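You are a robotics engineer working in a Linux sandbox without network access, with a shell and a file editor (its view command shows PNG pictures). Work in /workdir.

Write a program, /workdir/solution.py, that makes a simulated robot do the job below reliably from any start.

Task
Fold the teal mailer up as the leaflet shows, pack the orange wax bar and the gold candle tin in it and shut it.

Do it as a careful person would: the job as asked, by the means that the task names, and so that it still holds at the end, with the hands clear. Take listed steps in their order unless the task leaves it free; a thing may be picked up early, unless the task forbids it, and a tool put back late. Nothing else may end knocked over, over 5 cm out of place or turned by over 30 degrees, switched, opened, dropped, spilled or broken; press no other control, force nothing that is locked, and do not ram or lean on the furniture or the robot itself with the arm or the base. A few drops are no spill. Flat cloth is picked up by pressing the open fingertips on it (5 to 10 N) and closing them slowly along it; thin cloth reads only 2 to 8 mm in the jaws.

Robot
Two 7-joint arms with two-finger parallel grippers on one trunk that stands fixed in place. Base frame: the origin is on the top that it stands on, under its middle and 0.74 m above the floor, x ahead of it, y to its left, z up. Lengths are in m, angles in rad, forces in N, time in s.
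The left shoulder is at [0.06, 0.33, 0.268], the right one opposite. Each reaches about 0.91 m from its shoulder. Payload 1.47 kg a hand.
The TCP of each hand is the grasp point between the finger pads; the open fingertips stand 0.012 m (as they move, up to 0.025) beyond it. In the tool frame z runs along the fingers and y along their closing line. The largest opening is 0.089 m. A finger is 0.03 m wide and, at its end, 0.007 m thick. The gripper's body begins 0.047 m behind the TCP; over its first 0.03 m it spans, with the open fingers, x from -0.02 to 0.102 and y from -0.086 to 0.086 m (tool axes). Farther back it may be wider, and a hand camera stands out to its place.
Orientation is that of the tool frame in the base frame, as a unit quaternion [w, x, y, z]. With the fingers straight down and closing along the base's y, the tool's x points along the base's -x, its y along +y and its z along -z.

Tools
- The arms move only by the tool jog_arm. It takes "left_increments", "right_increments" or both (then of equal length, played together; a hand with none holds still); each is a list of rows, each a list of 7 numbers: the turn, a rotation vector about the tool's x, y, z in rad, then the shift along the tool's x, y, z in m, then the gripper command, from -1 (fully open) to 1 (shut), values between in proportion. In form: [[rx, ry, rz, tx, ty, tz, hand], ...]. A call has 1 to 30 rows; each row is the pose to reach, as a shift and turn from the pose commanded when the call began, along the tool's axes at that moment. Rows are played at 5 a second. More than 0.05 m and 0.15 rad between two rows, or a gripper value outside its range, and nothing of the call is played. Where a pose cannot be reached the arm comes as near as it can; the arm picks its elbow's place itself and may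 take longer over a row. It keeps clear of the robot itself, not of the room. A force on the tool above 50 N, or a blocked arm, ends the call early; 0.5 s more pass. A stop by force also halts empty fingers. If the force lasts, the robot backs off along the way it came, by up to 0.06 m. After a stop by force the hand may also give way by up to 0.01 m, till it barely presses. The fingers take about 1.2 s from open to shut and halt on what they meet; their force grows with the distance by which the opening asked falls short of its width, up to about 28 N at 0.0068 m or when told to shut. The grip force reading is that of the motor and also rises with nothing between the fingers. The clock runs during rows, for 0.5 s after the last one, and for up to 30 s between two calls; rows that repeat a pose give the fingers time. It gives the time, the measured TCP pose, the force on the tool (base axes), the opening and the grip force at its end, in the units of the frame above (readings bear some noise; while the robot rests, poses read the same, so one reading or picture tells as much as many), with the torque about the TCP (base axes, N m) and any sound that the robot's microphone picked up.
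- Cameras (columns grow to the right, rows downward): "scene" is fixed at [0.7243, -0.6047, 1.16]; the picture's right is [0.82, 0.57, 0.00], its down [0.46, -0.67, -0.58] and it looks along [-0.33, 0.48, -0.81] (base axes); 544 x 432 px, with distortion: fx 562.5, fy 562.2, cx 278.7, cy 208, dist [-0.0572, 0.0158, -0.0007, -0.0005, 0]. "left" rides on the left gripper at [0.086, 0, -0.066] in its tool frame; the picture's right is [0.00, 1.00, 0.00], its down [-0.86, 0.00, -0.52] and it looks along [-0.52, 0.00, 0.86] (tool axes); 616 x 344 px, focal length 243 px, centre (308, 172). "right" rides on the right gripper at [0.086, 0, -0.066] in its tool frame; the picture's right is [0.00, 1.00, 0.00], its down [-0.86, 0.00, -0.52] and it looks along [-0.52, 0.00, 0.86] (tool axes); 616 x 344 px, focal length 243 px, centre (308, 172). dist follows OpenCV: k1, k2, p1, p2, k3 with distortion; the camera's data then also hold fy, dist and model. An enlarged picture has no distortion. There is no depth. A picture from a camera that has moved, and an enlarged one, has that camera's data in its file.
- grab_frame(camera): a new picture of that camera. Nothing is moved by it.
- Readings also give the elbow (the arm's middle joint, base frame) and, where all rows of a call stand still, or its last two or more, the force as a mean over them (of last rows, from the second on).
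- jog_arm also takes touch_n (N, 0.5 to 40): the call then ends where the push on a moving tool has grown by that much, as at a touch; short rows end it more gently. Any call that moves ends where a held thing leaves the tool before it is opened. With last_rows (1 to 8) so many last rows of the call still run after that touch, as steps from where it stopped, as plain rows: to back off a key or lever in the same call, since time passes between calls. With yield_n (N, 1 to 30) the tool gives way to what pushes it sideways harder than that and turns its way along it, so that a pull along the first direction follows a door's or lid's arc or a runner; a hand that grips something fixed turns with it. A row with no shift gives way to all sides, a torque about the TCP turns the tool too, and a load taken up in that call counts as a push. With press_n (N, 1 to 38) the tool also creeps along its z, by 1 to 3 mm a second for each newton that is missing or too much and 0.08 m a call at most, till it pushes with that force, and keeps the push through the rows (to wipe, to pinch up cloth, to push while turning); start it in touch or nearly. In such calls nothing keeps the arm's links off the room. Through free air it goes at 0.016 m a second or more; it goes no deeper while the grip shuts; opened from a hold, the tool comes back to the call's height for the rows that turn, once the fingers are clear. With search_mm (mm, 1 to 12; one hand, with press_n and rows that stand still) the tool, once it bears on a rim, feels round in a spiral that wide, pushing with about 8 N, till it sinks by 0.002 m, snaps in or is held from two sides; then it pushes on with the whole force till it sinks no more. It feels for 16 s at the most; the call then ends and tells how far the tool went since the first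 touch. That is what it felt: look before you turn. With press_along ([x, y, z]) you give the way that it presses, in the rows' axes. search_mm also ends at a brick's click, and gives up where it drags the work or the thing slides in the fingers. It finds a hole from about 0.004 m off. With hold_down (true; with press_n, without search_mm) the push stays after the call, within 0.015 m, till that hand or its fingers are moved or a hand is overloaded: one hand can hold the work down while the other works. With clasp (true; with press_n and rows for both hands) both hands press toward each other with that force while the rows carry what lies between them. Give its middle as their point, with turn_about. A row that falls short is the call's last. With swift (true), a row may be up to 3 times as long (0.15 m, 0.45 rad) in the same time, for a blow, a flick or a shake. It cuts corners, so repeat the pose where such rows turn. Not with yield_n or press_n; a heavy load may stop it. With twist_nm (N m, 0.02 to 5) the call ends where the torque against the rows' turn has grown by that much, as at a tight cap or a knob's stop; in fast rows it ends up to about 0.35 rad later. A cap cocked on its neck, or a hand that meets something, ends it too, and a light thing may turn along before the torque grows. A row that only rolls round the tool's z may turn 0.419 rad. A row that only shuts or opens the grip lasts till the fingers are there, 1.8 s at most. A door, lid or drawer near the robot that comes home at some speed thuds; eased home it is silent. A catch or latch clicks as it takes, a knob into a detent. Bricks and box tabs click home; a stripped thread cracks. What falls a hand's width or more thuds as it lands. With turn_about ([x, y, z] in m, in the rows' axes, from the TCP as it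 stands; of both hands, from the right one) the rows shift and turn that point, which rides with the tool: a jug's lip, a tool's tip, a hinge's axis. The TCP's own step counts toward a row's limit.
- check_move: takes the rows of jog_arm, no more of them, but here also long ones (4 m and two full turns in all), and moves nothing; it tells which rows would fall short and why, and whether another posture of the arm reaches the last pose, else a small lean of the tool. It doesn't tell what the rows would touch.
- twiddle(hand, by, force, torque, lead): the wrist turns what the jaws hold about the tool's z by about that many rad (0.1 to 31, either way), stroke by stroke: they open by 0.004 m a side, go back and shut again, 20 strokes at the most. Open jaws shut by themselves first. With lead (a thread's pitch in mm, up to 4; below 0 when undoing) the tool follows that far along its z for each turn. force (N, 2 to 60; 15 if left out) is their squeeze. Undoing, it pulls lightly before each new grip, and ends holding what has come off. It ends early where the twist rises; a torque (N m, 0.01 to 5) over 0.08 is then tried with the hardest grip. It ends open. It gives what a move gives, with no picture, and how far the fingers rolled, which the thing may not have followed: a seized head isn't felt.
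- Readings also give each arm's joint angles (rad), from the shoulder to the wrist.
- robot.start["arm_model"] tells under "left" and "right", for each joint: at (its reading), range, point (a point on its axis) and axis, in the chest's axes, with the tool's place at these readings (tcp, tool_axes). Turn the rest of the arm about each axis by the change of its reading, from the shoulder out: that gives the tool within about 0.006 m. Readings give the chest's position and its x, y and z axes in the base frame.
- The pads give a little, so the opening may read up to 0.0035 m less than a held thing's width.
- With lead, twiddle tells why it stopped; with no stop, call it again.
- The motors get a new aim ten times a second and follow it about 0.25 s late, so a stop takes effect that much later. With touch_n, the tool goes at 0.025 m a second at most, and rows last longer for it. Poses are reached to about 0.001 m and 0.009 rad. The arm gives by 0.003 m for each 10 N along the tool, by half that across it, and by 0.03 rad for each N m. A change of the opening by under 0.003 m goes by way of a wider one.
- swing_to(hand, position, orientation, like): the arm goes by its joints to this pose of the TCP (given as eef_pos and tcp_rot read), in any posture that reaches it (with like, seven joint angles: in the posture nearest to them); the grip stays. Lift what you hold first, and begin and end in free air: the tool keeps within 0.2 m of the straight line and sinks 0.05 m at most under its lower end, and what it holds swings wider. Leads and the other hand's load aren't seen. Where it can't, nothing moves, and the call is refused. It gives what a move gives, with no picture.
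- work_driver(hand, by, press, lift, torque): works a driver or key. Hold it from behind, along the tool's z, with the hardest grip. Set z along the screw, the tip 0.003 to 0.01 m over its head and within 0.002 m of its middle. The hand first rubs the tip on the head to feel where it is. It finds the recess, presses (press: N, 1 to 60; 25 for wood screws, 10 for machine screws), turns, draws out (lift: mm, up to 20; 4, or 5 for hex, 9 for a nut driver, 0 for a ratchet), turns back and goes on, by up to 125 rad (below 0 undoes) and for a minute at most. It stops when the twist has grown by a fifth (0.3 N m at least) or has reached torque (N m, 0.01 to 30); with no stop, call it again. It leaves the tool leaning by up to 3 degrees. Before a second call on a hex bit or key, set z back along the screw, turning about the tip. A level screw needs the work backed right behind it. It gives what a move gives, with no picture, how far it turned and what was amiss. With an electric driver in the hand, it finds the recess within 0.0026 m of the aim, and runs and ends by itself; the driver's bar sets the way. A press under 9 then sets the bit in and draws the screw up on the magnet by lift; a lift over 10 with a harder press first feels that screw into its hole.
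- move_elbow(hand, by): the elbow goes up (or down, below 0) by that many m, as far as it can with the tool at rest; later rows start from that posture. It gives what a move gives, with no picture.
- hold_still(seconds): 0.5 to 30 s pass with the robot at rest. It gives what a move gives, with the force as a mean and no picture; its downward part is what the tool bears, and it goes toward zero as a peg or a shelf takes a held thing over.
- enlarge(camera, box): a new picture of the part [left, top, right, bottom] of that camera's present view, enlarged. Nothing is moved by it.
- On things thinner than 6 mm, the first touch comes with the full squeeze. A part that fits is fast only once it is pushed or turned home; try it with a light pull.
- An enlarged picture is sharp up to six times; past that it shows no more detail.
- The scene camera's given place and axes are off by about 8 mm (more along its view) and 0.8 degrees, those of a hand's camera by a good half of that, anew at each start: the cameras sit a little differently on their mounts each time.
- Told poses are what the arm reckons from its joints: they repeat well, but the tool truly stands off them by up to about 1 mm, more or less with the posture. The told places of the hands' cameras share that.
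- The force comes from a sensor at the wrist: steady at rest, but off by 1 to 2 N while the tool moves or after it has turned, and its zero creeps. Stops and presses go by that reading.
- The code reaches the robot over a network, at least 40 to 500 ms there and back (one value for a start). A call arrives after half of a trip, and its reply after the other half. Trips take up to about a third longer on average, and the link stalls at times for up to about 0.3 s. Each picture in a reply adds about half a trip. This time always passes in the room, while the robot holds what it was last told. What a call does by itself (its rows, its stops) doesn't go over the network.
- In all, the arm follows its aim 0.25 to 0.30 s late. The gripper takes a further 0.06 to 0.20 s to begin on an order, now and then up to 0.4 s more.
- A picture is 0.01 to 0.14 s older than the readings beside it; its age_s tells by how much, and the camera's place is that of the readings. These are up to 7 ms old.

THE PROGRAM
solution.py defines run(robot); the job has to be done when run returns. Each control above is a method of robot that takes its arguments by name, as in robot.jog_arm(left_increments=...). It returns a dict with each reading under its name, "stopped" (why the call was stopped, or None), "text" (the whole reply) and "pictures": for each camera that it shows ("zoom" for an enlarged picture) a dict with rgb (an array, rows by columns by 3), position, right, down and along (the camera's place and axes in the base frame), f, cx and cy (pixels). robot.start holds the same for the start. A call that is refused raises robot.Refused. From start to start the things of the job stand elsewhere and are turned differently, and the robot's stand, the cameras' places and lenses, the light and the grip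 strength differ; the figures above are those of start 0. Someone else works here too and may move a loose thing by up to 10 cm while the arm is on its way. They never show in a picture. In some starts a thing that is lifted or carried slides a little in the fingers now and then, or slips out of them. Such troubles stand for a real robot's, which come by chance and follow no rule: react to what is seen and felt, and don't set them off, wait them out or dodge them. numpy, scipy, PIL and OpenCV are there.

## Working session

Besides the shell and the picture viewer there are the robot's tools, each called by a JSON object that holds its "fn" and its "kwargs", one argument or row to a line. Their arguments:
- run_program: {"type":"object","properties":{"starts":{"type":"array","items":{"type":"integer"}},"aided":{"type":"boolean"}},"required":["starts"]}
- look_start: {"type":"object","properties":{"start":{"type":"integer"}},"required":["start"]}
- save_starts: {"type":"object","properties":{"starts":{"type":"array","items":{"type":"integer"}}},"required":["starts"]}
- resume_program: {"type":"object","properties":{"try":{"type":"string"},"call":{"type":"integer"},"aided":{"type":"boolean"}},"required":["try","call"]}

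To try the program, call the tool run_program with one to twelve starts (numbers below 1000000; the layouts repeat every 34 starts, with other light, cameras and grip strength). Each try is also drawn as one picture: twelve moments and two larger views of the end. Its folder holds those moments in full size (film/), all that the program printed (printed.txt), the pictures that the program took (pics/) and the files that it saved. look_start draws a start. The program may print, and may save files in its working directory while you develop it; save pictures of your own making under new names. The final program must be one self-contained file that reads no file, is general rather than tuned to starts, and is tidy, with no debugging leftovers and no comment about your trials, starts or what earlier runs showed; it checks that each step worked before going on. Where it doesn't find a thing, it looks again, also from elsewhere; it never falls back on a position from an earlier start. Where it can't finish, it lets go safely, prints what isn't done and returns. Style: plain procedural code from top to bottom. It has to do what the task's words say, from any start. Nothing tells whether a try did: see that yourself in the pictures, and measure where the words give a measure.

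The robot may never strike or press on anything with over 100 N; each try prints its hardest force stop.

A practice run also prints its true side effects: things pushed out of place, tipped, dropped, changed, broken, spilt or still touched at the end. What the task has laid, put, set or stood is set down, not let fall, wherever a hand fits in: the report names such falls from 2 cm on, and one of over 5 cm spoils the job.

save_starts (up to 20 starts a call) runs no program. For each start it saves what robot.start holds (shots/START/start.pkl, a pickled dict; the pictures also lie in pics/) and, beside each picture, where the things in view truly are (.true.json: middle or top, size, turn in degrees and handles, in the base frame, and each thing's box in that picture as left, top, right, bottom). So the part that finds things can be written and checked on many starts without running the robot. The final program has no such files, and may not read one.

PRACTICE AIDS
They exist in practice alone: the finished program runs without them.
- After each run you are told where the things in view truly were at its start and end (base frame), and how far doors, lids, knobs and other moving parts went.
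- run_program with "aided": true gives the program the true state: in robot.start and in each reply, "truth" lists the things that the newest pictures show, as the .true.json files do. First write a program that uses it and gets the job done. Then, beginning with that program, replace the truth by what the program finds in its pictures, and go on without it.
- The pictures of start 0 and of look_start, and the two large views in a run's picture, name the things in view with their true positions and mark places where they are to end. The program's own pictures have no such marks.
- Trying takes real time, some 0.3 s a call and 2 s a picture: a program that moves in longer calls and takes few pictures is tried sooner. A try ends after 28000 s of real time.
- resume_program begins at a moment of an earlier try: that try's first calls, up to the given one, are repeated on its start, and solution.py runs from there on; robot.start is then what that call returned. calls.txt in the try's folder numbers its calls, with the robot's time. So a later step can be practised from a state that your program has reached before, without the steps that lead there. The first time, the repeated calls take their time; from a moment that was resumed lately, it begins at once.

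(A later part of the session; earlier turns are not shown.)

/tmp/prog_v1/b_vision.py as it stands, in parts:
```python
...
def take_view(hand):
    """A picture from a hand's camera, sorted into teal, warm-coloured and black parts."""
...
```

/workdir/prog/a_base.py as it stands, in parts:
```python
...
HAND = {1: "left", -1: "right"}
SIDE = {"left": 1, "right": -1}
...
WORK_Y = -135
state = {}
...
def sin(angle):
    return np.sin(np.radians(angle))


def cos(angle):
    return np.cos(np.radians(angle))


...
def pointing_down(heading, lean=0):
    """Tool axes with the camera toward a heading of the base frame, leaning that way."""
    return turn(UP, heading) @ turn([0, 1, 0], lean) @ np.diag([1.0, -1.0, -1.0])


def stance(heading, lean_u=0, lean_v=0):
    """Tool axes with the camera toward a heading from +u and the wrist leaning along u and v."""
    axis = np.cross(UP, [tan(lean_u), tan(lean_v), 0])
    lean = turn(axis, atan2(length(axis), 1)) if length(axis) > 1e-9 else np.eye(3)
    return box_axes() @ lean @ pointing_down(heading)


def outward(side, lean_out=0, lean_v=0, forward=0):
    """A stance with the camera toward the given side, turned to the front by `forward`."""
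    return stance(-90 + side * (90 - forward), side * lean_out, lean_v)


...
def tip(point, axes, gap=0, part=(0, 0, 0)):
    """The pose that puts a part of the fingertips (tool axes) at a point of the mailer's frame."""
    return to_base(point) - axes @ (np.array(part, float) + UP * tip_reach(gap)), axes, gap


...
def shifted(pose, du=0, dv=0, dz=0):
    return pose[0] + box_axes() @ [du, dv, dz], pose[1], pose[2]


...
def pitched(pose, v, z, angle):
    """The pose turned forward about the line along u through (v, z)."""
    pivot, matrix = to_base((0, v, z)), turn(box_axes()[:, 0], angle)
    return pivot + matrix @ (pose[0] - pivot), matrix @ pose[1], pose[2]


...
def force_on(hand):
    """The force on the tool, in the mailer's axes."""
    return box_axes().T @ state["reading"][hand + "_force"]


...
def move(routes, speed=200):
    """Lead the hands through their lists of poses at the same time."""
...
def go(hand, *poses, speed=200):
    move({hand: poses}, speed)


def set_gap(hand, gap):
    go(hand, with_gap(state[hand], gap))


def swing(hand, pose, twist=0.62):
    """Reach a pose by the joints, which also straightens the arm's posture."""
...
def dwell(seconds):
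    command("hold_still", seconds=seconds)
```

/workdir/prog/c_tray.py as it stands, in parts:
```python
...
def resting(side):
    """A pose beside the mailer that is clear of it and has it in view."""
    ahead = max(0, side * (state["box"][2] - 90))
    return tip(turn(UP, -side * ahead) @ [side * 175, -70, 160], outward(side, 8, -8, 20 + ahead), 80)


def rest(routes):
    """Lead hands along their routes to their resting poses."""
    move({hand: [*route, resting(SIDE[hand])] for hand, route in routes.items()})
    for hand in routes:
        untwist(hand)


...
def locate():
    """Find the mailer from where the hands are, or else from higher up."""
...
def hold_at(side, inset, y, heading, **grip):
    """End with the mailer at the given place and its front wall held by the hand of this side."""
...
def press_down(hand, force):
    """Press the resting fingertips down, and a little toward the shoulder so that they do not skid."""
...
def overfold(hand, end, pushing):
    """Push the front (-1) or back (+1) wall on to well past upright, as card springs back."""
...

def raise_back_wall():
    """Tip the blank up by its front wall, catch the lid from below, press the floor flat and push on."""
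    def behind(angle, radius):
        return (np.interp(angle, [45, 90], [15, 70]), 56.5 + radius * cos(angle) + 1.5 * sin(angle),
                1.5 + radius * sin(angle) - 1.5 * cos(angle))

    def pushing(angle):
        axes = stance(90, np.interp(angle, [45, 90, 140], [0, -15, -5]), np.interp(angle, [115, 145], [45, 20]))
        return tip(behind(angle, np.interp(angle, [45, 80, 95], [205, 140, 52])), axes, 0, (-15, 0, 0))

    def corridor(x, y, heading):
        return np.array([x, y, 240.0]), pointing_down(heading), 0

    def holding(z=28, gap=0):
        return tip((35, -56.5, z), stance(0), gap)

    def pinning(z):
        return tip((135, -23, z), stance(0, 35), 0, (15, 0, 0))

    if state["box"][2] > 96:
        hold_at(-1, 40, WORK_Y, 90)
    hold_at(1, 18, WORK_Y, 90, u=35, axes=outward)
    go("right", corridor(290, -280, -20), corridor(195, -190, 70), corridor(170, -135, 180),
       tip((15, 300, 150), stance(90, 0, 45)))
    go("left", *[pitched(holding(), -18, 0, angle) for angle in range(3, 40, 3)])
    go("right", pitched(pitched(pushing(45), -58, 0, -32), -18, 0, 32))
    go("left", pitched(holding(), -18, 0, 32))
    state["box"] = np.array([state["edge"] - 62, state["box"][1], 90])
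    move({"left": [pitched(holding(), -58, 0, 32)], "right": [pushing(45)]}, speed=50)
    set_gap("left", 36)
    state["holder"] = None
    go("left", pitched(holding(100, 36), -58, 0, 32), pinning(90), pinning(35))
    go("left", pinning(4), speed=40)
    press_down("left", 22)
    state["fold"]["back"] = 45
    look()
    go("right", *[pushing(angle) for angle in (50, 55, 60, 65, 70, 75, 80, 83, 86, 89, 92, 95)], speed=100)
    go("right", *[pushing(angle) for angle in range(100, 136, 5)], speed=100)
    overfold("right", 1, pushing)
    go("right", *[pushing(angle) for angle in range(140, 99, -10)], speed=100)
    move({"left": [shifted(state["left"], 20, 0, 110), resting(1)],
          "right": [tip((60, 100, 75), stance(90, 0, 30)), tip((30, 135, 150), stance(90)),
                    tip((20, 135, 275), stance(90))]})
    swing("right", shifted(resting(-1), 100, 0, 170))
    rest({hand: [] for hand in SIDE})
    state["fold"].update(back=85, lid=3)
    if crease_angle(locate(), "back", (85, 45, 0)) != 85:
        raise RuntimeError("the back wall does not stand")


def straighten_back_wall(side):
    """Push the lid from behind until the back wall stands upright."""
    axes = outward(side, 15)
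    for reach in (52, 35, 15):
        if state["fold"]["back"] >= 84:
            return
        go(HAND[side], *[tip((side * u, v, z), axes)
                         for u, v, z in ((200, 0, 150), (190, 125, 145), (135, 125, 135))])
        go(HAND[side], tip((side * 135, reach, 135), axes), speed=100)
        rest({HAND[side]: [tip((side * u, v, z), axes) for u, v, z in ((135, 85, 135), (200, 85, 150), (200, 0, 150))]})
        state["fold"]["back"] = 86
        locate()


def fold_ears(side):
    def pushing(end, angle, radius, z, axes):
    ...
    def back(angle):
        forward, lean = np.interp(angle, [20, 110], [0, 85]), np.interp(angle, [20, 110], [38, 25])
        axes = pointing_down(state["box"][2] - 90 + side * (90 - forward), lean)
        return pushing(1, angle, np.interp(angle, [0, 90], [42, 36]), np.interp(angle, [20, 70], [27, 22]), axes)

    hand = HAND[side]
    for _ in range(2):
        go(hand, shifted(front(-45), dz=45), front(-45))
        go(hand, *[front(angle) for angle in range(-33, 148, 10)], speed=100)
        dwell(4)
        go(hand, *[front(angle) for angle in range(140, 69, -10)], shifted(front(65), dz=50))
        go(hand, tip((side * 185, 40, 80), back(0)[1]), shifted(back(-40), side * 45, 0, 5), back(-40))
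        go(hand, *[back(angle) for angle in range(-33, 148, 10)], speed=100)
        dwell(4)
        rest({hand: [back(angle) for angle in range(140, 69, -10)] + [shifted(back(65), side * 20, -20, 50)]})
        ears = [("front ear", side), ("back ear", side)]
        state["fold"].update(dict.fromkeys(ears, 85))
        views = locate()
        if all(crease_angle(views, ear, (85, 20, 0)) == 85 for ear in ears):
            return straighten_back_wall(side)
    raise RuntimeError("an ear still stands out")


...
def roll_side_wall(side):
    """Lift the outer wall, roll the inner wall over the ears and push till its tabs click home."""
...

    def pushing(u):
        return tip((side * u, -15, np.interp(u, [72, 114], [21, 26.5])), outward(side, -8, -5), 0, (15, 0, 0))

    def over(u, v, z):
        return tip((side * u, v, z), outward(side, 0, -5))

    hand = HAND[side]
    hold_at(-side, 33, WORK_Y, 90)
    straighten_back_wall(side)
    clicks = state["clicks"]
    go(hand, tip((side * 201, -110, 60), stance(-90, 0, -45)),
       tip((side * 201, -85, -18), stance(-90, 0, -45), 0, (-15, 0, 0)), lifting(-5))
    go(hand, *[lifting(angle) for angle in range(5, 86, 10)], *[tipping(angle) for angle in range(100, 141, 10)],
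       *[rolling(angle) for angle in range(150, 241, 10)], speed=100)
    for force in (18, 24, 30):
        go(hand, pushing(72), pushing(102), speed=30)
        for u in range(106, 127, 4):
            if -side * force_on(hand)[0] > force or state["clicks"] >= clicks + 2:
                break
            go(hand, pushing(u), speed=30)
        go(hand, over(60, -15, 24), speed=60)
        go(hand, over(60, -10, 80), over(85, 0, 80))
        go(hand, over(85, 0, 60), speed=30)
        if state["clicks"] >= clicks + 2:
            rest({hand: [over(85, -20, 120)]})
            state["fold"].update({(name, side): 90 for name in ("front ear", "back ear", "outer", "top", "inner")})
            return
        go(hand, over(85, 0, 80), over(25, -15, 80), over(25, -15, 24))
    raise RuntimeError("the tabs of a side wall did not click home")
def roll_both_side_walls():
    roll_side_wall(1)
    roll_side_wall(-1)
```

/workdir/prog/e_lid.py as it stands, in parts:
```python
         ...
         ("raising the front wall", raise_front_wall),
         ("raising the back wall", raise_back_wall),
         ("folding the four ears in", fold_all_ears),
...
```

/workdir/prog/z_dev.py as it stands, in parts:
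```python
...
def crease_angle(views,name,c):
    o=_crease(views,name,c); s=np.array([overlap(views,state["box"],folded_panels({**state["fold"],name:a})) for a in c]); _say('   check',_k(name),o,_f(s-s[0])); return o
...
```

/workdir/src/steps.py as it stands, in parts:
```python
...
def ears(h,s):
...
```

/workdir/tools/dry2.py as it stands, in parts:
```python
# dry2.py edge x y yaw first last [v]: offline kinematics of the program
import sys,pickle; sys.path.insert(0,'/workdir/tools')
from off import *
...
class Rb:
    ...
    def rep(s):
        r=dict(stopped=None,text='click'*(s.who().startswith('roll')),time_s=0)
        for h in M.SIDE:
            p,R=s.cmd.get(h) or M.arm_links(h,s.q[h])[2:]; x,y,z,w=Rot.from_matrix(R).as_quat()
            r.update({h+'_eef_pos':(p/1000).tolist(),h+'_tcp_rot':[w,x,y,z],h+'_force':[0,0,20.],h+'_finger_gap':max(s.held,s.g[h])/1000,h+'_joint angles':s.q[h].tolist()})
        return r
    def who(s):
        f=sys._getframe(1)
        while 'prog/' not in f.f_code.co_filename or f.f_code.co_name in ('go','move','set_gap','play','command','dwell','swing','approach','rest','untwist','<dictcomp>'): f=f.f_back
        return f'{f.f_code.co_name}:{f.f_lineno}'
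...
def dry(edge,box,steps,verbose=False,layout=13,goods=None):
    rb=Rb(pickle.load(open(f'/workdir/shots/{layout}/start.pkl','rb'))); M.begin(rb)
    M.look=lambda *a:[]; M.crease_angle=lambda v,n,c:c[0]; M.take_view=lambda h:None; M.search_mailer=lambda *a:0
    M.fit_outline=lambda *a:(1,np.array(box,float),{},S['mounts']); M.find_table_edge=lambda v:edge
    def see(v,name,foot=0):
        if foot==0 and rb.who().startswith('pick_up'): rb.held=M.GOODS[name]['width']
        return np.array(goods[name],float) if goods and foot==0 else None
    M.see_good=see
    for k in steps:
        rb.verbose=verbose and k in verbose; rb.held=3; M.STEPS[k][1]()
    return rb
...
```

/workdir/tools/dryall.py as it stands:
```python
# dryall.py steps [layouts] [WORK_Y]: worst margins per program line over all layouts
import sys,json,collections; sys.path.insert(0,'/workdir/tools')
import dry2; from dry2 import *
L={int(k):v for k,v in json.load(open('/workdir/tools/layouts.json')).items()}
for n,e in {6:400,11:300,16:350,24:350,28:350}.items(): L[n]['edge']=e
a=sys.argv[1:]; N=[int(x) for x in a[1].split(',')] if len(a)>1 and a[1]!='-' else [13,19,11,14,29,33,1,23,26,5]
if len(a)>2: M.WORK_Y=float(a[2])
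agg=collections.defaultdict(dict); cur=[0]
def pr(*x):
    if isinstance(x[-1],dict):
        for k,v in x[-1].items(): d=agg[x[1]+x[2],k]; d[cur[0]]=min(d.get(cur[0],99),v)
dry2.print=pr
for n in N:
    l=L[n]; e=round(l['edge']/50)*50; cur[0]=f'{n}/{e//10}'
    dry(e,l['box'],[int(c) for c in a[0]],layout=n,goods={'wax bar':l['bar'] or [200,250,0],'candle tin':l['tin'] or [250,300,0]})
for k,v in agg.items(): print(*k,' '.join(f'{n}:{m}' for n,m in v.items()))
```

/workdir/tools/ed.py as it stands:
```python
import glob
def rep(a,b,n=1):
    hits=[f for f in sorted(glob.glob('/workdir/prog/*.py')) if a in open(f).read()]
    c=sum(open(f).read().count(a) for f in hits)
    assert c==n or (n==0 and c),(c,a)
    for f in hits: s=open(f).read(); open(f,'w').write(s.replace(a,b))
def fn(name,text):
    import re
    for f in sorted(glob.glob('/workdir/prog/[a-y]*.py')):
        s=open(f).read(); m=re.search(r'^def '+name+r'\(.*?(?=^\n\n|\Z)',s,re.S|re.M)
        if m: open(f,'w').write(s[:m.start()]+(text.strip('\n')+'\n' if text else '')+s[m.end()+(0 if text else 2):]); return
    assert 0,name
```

```bash
cd /workdir && python - <<'P'
import sys; sys.path.insert(0,'/workdir/tools')
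from ed import *
fn('raise_back_wall','''
def raise_back_wall():
    """Tip the blank up by its front wall, catch the lid from below, press the floor flat and push on."""
    def pushing(angle):
        radius = np.interp(angle, [45, 80, 95], [205, 140, 52])
        point = (np.interp(angle, [45, 90], [15, 70]), 56.5 + radius * cos(angle) + 1.5 * sin(angle),
                 1.5 + radius * sin(angle) - 1.5 * cos(angle))
        axes = stance(90, np.interp(angle, [45, 90, 140], [0, -15, -5]), np.interp(angle, [115, 145], [45, 20]))
        return tip(point, axes, 0, (-15, 0, 0))

    def corridor(x, y, heading):
        return np.array([x, y, 240.0]), pointing_down(heading), 0

    def holding(z=28, gap=0):
        return tip((35, -56.5, z), stance(0), gap)

    def pinning(z):
        return tip((135, -20, z), stance(0, 35), 0, (15, 0, 0))

    inset = min(18, state["edge"] - 320)
    for _ in range(3):
        if state["box"][2] > 96:
            hold_at(-1, 40, WORK_Y, 90)
        hold_at(1, inset, WORK_Y, 90, u=35, axes=outward)
        go("right", corridor(290, -280, -20), corridor(195, -190, 70), corridor(170, -135, 180),
           tip((15, 300, 150), stance(90, 0, 45)))
        go("left", *[pitched(holding(), -inset, 0, angle) for angle in range(3, 40, 3)])
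        go("right", pitched(pitched(pushing(45), -58, 0, -32), -inset, 0, 32))
        go("left", pitched(holding(), -inset, 0, 32))
        state["box"] = np.array([state["edge"] - 63, state["box"][1], 90])
        move({"left": [pitched(holding(), -58, 0, 32)], "right": [pushing(45)]}, speed=50)
        set_gap("left", 36)
        state["holder"] = None
        go("left", pitched(holding(100, 36), -58, 0, 32), pinning(90), pinning(35))
        state["box"][0] += 4
        go("left", pinning(4), speed=40)
        press_down("left", 22)
        state["fold"]["lid"] = 10
        if crease_angle([take_view("left")], "back", (35, 12, 0)) == 35:
            go("right", *[pushing(angle) for angle in (50, 55, 60, 65, 70, 75, 80, 83, 86, 89, 92, 95)], speed=100)
            go("right", *[pushing(angle) for angle in range(100, 136, 5)], speed=100)
            overfold("right", 1, pushing)
            go("right", *[pushing(angle) for angle in range(140, 99, -10)], speed=100)
            go("right", tip((60, 100, 75), stance(90, 0, 30)), tip((30, 135, 150), stance(90)))
        move({"left": [shifted(state["left"], 0, 0, 60), resting(1)], "right": [tip((20, 135, 275), stance(90))]})
        swing("right", shifted(resting(-1), 100, 0, 170))
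        rest({hand: [] for hand in SIDE})
        state["fold"]["lid"] = 2
        state["fold"]["back"] = crease_angle([take_view(hand) for hand in SIDE], "back", (85, 60, 30, 15, 0))
        locate()
        if state["fold"]["back"] > 70:
            return
    raise RuntimeError("the back wall does not stand")
''')
fn('straighten_back_wall','''
def straighten_back_wall(side):
    """Draw the lid forward by its top edge until its weight no longer tilts the back wall."""
    axes = outward(side, 8)
    for reach in (38, 30, 22):
        if state["fold"]["back"] >= 84:
            return
        go(HAND[side], *[tip((side * u, v, z), axes) for u, v, z in (
            (120, -10, 250), (45, 40, 250), (45, 140, 245), (45, 140, 205))])
        go(HAND[side], tip((side * 45, reach, 205), axes), speed=100)
        dwell(2)
        rest({HAND[side]: [tip((side * u, v, z), axes) for u, v, z in ((45, 75, 205), (45, 80, 250), (120, -10, 250))]})
        state["fold"].update(back=85, lid=4)
        locate()
''')
rep('''        go(hand, tip((side * 185, 40, 80), back(0)[1]), shifted(back(-40), side * 45, 0, 5), back(-40))
''','''        go(hand, tip((side * 185, 40, 80), back(0)[1]))
        ears[0] = crease_angle([take_view(hand)], ("front ear", side), (75, 20, 0))
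        go(hand, shifted(back(-40), side * 45, 0, 5), back(-40))
''')
rep('''        ears = [("front ear", side), ("back ear", side)]
        state["fold"].update(dict.fromkeys(ears, 85))
        views = locate()
        if all(crease_angle(views, ear, (85, 20, 0)) == 85 for ear in ears):
            return straighten_back_wall(side)
''','''        state["fold"].update({("front ear", side): 70, ("back ear", side): 83})
        if front_is_in and crease_angle(locate(), ("back ear", side), (83, 20, 0)) == 83:
            return
''')
rep('ears[0] = crease_angle([take_view(hand)], ("front ear", side), (75, 20, 0))','front_is_in = crease_angle([take_view(hand)], ("front ear", side), (80, 20, 0)) == 80')
rep('''    for force in (18, 24, 30):
        go(hand, pushing(72), pushing(102), speed=30)
        for u in range(106, 127, 4):
            if -side * force_on(hand)[0] > force or state["clicks"] >= clicks + 2:
                break
            go(hand, pushing(u), speed=30)
''','''    for force in (18,):
        go(hand, pushing(72), pushing(102), speed=30)
        for u in (104, 108, 112, 116):
            go(hand, pushing(u), shifted(pushing(u), dz=-17), speed=20)
            if state["clicks"] >= clicks + 2:
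                break
            go(hand, shifted(pushing(94), dz=-15), pushing(94), speed=60)
''')
P
sed -i "s/M.look=lambda \*a:\[\];/M.look=lambda *a:(S['fold'].update(back=85 if rb.who().startswith('straight') else 80) if 'back' in S['fold'] else 0,[])[1];/; s/'approach','rest',/'approach','locate','rest',/" tools/dry2.py; python tools/dryall.py 01234 13,11,14,29,1,26,5; tools/mk 5 044_start1 4
```

```text
slide_to:80 l.J6 13/30:0 11/30:0 14/35:14
straighten_back_wall:261 r.own 13/30:-5 11/30:-5
straighten_back_wall:263 r.own 13/30:9 11/30:9
raise_front_wall:194 l.wall 11/30:-10
raise_front_wall:194swing l.wall 11/30:-7
raise_back_wall:239 r.J4 14/35:14 29/35:14 26/40:14 5/40:14
survey:130swing l.wall 29/35:-33 1/40:-7 26/40:-5resume at call 161
```

```bash
cd /workdir && python - <<'P'
import sys; sys.path.insert(0,'/workdir/tools')
from ed import *
fn('straighten_back_wall','''
def straighten_back_wall():
    """Draw the lid forward by its top edge until its weight no longer tilts the back wall."""
    def route(*points):
        return [tip(point, stance(0, 8)) for point in points]

    for reach in (38, 30, 22):
        if state["fold"]["back"] >= 84:
            return
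        go("left", *route((120, -10, 250), (45, 40, 250), (45, 140, 245), (45, 140, 205)))
        go("left", *route((45, reach, 205)), speed=100)
        dwell(2)
        rest({"left": route((45, 75, 205), (45, 80, 250), (120, -10, 250))})
        state["fold"].update(back=85, lid=4)
        locate()
''')
rep('''    hold_at(-side, 33, WORK_Y, 90)
    straighten_back_wall(side)
''','')
rep('''    roll_side_wall(1)
    roll_side_wall(-1)''','''    hold_at(-1, 33, WORK_Y, 90)
    straighten_back_wall()
    roll_side_wall(1)
    hold_at(1, 33, WORK_Y, 90)
    roll_side_wall(-1)''')
P
tools/mk 5 044_start1 4
```

```text
resume at call 161
```

{"fn": "resume_program", "kwargs": {
  "try": "044_start1",
  "call": 161,
  "aided": true
}}

```text
start 1: the program ran to its end; ended at 340 s after 22 calls; force stops 0; side effects: post box front is still touched; picture: runs/045_start1/film.png
truly, at the start (base frame, m): teal mailer middle [0.181, -0.077, 0.002], turned 122.0 degrees; orange wax bar middle [0.212, 0.272, 0.009], turned -130.0 degrees; teal mailer inside top [0.178, -0.079, 0.003], turned 122.0 degrees; gold candle tin middle [0.284, 0.117, 0.01], turned -51.0 degrees; teal mailer left front ear middle [0.318, -0.132, 0.002], turned to -0.0 degrees (shut 90.0, open 0.0); teal mailer front wall middle [0.255, -0.03, 0.002], turned to 0.0 degrees (shut 90.0, open 0.0); teal mailer left outer wall middle [0.25, -0.187, 0.002], turned to 0.0 degrees (shut 90.0, open 0.0); teal mailer left wall top middle [0.269, -0.216, 0.002], turned to 0.0 degrees (shut 90.0, open 0.0); teal mailer left inner wall middle [0.287, -0.245, 0.002], turned to 0.0 degrees (shut 90.0, open 0.0); teal mailer left back ear middle [0.172, -0.224, 0.002], turned to 0.0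 degrees (shut 90.0, open 0.0); teal mailer right front ear middle [0.19, 0.071, 0.002], turned to -0.0 degrees (shut 90.0, open 0.0); teal mailer back wall middle [0.106, -0.124, 0.002], turned to -0.0 degrees (shut 90.0, open 0.0); teal mailer right outer wall middle [0.112, 0.033, 0.002], turned to -0.0 degrees (shut 90.0, open 0.0); teal mailer right wall top middle [0.093, 0.063, 0.002], turned to 0.0 degrees (shut 90.0, open 0.0); teal mailer left lid wing middle [0.092, -0.263, 0.002], turned to 0.0 degrees (shut 90.0, open 0.0)
truly, at the end (base frame, m): teal mailer middle [0.368, -0.133, 0.002], turned 90.0 degrees; orange wax bar middle [0.212, 0.272, 0.009], turned -130.0 degrees; teal mailer inside top [0.364, -0.133, 0.003], turned 90.0 degrees; gold candle tin middle [0.283, 0.122, 0.01], turned -53.0 degrees; teal mailer front wall middle [0.425, -0.133, 0.033], turned to 89.6 degrees (shut 90.0, open 0.0); teal mailer left front ear middle [0.402, -0.236, 0.032], turned to 70.1 degrees (shut 90.0, open 0.0); teal mailer right front ear middle [0.399, -0.036, 0.033], turned to 86.6 degrees (shut 90.0, open 0.0); teal mailer back wall middle [0.307, -0.133, 0.033], turned to 82.5 degrees (shut 90.0, open 0.0); teal mailer right inner wall middle [0.367, -0.024, 0.07], turned to 64.8 degrees (shut 90.0, open 0.0); teal mailer right back ear middle [0.332, -0.034, 0.035], turned to 80.7 degrees (shut 90.0, open 0.0); teal mailer right outer wall middle [0.367, -0.015, 0.027], turned to 51.4 degrees (shut 90.0, open 0.0); teal mailer left back ear middle [0.333, -0.231, 0.035], turned to 83.4 degrees (shut 90.0, open 0.0); teal mailer left outer wall middle [0.369, -0.263, 0.002], turned to 0.7 degrees (shut 90.0, open 0.0); teal mailer lid middle [0.296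, -0.134, 0.119], turned to 0.6 degrees (shut 90.0, open 0.0); teal mailer left wall top middle [0.369, -0.298, 0.002], turned to 0.4 degrees (shut 90.0, open 0.0); teal mailer left lid wing middle [0.298, -0.244, 0.119], turned to 1.1 degrees (shut 90.0, open 0.0)
truly, parts that move: teal mailer left front ear turns from 90 (shut) to 0 (open) degrees: -0 at the start, -7.6 to 150.6 on the way, 70.1 at the end; teal mailer front wall turns from 90 (shut) to 0 (open) degrees: 0 at the start, 0 to 138.6 on the way, 89.6 at the end; teal mailer left outer wall turns from 90 (shut) to 0 (open) degrees: 0 at the start, 0 to 0.8 on the way, 0.7 at the end; teal mailer left wall top turns from 90 (shut) to 0 (open) degrees: 0 at the start, 0 to 0.4 on the way, 0.4 at the end; teal mailer left inner wall turns from 90 (shut) to 0 (open) degrees: 0 at the start, 0 to 0 on the way, -0 at the end; teal mailer left back ear turns from 90 (shut) to 0 (open) degrees: 0 at the start, -25.9 to 144.9 on the way, 83.4 at the end; teal mailer right front ear turns from 90 (shut) to 0 (open) degrees: -0 at the start, -7.6 to 150 on the way, 86.6 at the end; teal mailer back wall turns from 90 (shut) to 0 (open) degrees: -0 at the start, -1.3 to 147.1 on the way, 82.5 at the end
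```

```bash
cd /workdir && tools/s l | grep -v '|  $'
```

```text
03:33:59
#### 045_start1
== 4 roll_both_side_walls call 161 edge 401.0 F=89 B=86 fe-=70 fe+=69 be-=84 be+=80 M(365 -113 2 70 0) bar(212 272 9 -130 0) tin(283 122 10 -53 0)
162 301s slide_to L R g2.9 | M(368 -135 2 90 1) 
164   fit 0.91 (367.8 -134.6 90.0) d(-0 0 -0) err(-0.2 0.4 -0.0) back=85 lid=-2
165 306s roll_side_wa L | B=84 
166 312s roll_side_wa L | B=82 fe+=90 be+=90 o+=90 t+=67 i+=21 
167 314s roll_side_wa L | t+=77 i+=72 
168 317s roll_side_wa L e(-6 0 2) Fl(-10 -1 -0) Fr(10 1 -0) | t+=70 i+=110 M(368 -130 3 90 1) 
170 320s roll_side_wa L | M(369 -132 4 90 1) 
171 323s roll_side_wa L e(-10 -0 8) Fl(-13 0 7) Fr(14 0 -2) | t+=71 M(368 -128 2 89 0) 
172 324s roll_side_wa L | M(369 -132 4 90 1) 
173 327s roll_side_wa L e(-12 -1 9) Fl(-14 -0 7) Fr(17 -0 -2) | i+=109 M(369 -126 2 89 0) 
174 329s roll_side_wa L | M(369 -132 4 90 1) 
175 332s roll_side_wa L e(-13 -1 10) Fl(-18 1 9) Fr(19 1 -2) | M(368 -124 2 89 0) 
176 333s roll_side_wa L | M(369 -132 3 90 1) 
179 337s roll_side_wa L e(-1 -1 7) Fl(3 3 12) | t+=69 
180 339s roll_side_wa L | fe+=87 be+=81 o+=51 t+=41 i+=65 
FAILED RuntimeError('the tabs of a side wall did not click home')
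```

```bash
cd /workdir && wc -l prog/* && cat prog/a_base.py
```

```text
  249 prog/a_base.py
  273 prog/b_vision.py
  368 prog/c_tray.py
  140 prog/d_pack.py
  136 prog/e_lid.py
   71 prog/z_dev.py
 1237 total
"""Fold the teal mailer, pack the wax bar and the candle tin in it, and shut it.

Lengths are in mm and angles in degrees. A pose is (TCP position, tool axes, finger gap).
The mailer's frame has its origin under the middle of its floor: u runs along the front
wall toward the robot's left, v toward the lid, z up. A side is +1 (+u) or -1 (-u).
Flat card cannot be lifted off the table, so panels are lifted where they overhang its edge.
"""
import itertools
import re

import cv2
import numpy as np
from scipy import ndimage
from scipy.spatial.transform import Rotation

HAND = {1: "left", -1: "right"}
SIDE = {"left": 1, "right": -1}
UP = np.array([0.0, 0.0, 1.0])
WORK_Y = -135

state = {}


# ---------------------------------------------------------------- geometry

def sin(angle):
    return np.sin(np.radians(angle))


def cos(angle):
    return np.cos(np.radians(angle))


def tan(angle):
    return np.tan(np.radians(angle))


def atan2(y, x):
    return np.degrees(np.arctan2(y, x))


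def length(vector):
    return float(np.linalg.norm(vector))


def unit(vector):
    return np.array(vector, float) / length(vector)


def rotation(vector):
    return cv2.Rodrigues(np.array(vector, float))[0]


def rotation_vector(matrix):
    return Rotation.from_matrix(matrix).as_rotvec()


def turn(axis, angle):
    return rotation(unit(axis) * np.radians(angle))


def box_axes():
    return turn(UP, state["box"][2])


def to_base(point):
    return box_axes() @ np.array(point, float) + [state["box"][0], state["box"][1], 0]


def to_box(point):
    return box_axes().T @ (point - np.array([state["box"][0], state["box"][1], 0]))


def pointing_down(heading, lean=0):
    """Tool axes with the camera toward a heading of the base frame, leaning that way."""
    return turn(UP, heading) @ turn([0, 1, 0], lean) @ np.diag([1.0, -1.0, -1.0])


def stance(heading, lean_u=0, lean_v=0):
    """Tool axes with the camera toward a heading from +u and the wrist leaning along u and v."""
    axis = np.cross(UP, [tan(lean_u), tan(lean_v), 0])
    lean = turn(axis, atan2(length(axis), 1)) if length(axis) > 1e-9 else np.eye(3)
    return box_axes() @ lean @ pointing_down(heading)


def outward(side, lean_out=0, lean_v=0, forward=0):
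    """A stance with the camera toward the given side, turned to the front by `forward`."""
    return stance(-90 + side * (90 - forward), side * lean_out, lean_v)


def tip_reach(gap):
    """How far the fingertips stand beyond the TCP at this gap."""
    return np.sqrt(55 ** 2 - (gap / 2 - 9) ** 2) - 30


def tip(point, axes, gap=0, part=(0, 0, 0)):
    """The pose that puts a part of the fingertips (tool axes) at a point of the mailer's frame."""
    return to_base(point) - axes @ (np.array(part, float) + UP * tip_reach(gap)), axes, gap


def tip_against(point, normal, axes):
    """The pose in which the nearest corner of the shut fingertips touches a face at a point."""
    facing = np.clip(axes.T @ box_axes() @ np.array(normal, float) / 0.25, -1, 1)
    return tip(point, axes, 0, facing * [-15, -7, 0])


def shifted(pose, du=0, dv=0, dz=0):
    return pose[0] + box_axes() @ [du, dv, dz], pose[1], pose[2]


def with_gap(pose, gap):
    return pose[0], pose[1], gap


def pitched(pose, v, z, angle):
    """The pose turned forward about the line along u through (v, z)."""
    pivot, matrix = to_base((0, v, z)), turn(box_axes()[:, 0], angle)
    return pivot + matrix @ (pose[0] - pivot), matrix @ pose[1], pose[2]


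# ---------------------------------------------------------------- arm model

def arm_links(hand, joints):
    """Joint points, joint axes, TCP and tool axes for these joint readings."""
    model = state["model"][hand]
    matrix, shift, points, axes = np.eye(3), state["chest"], [], []
    for zero, point, axis, joint in zip(model["at"], model["point"], model["axis"], joints):
        point, axis = np.array(point) * 1000, np.array(axis)
        points.append(matrix @ point + shift)
        axes.append(matrix @ axis)
        step = rotation(axis * (joint - zero))
        shift, matrix = shift + matrix @ (point - step @ point), matrix @ step
    tcp = matrix @ model["tcp"] * 1000 + shift
    return np.array(points), np.array(axes), tcp, matrix @ np.array(model["tool_axes"]).T


def solve_joints(hand, joints, pose, steps, elbow_free=True):
    """Move the model's joints toward a pose; also gives the distance that is left."""
    for _ in range(steps):
        points, axes, tcp, tool = arm_links(hand, joints)
        error = np.r_[pose[0] - tcp, 300 * rotation_vector(pose[1] @ tool.T)]
        slope = np.vstack([np.cross(axes, tcp - points).T, 300 * axes.T])
        slope[:, 2] *= elbow_free
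        change = slope.T @ np.linalg.solve(slope @ slope.T + 30 * np.eye(6), error)
        joints = joints + change * 0.6 / max(0.6, np.abs(change).max())
    return joints, length(error)


def plain_posture(hand, pose, twist=0.62):
    """Joints that reach a pose with the elbow up; a left elbow that leans back is turned off the room's wall."""
    wrist = pose[0] - 250 * pose[1][:, 2] - state["shoulder"][hand]
    guess = np.array([-SIDE[hand] * np.arctan2(wrist[1], wrist[0]), 0.2, 0, 2.2, 0, 0.8, 0])
    joints = solve_joints(hand, guess, pose, 20, elbow_free=False)[0]
    twist *= np.clip(-joints[1] / 0.3, 0, 1) * (hand == "left")
    return solve_joints(hand, joints + [-twist, 0, twist, 0, 0, 0, 0], pose, 8, elbow_free=False)[0]


# ---------------------------------------------------------------- motion

def command(name, **arguments):
    reply = getattr(state["robot"], name)(**arguments)
    if "left_eef_pos" in reply:
        state["reading"] = reply
    state["clicks"] += reply["text"].count("click")
    return reply


def gap_of(hand):
    return state["reading"][hand + "_finger_gap"] * 1000


def force_on(hand):
    """The force on the tool, in the mailer's axes."""
    return box_axes().T @ state["reading"][hand + "_force"]


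def measured(hand):
    w, x, y, z = state["reading"][hand + "_tcp_rot"]
    position = np.array(state["reading"][hand + "_eef_pos"]) * 1000
    return position, Rotation.from_quat([x, y, z, w]).as_matrix(), gap_of(hand)


def rows_between(start, end, speed, count=None):
    spin = rotation_vector(start[1].T @ end[1])
    count = count or int(5 * max(length(end[0] - start[0]) / speed, length(spin) / 0.65)) + 1
    return [(start[0] + (end[0] - start[0]) * k / count, start[1] @ rotation(spin * k / count), end[2])
            for k in range(1, count + 1)]


def play(paths, **options):
    """Play up to 30 rows of poses for one hand or both; gives the number of rows that were played."""
    for hand, path in paths.items():
        origin, axes, _ = state[hand]
        options[hand + "_increments"] = [
            np.r_[rotation_vector(axes.T @ tool), axes.T @ (position - origin) / 1000,
                  np.clip(1 - gap / 44.5, -1, 1)].tolist() for position, tool, gap in path]
    reply = command("jog_arm", **options)
    why = reply["stopped"] or " ".join(reply[key] for key in reply if "out of reach" in key)
    played = int((re.findall(r"row (\d+)", why) or [len(path)])[0])
    for hand, path in paths.items():
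        state[hand] = with_gap(measured(hand), path[played - 1][2]) if why else path[-1]
    if "its limit" in why or "blocked" in why or any(
            length(state[hand][0] - path[played - 1][0]) > 45 and "short by" in why for hand, path in paths.items()):
        raise RuntimeError("a move ended early: " + why)
    return played


def move(routes, speed=200):
    """Lead the hands through their lists of poses at the same time."""
    while all(routes.values()):
        paths = {hand: [row for start, end in zip([state[hand]] + list(poses), poses)
                        for row in rows_between(start, end, speed)] for hand, poses in routes.items()}
        count = max(len(path) for path in paths.values())
        paths = {hand: path + path[-1:] * (count - len(path)) for hand, path in paths.items()}
        played = play({hand: path[:30] for hand, path in paths.items()})
        routes = {hand: path[played:] for hand, path in paths.items()}


def go(hand, *poses, speed=200):
    move({hand: poses}, speed)


def set_gap(hand, gap):
    go(hand, with_gap(state[hand], gap))


def swing(hand, pose, twist=0.62):
    """Reach a pose by the joints, which also straightens the arm's posture."""
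    x, y, z, w = Rotation.from_matrix(pose[1]).as_quat().tolist()
    like = plain_posture(hand, pose, twist).tolist()
    try:
        arrived = not command("swing_to", hand=hand, position=(pose[0] / 1000).tolist(),
                              orientation=[w, x, y, z], like=like)["stopped"]
    except state["robot"].Refused:
        arrived = False
    state[hand] = with_gap(pose if arrived else measured(hand), state[hand][2])
    if not arrived or state[hand][2] != pose[2]:
        go(hand, pose)


def untwist(hand):
    if abs(state["reading"][hand + "_joint angles"][2] - plain_posture(hand, state[hand])[2]) > 0.12:
        swing(hand, state[hand])


def dwell(seconds):
    command("hold_still", seconds=seconds)
```

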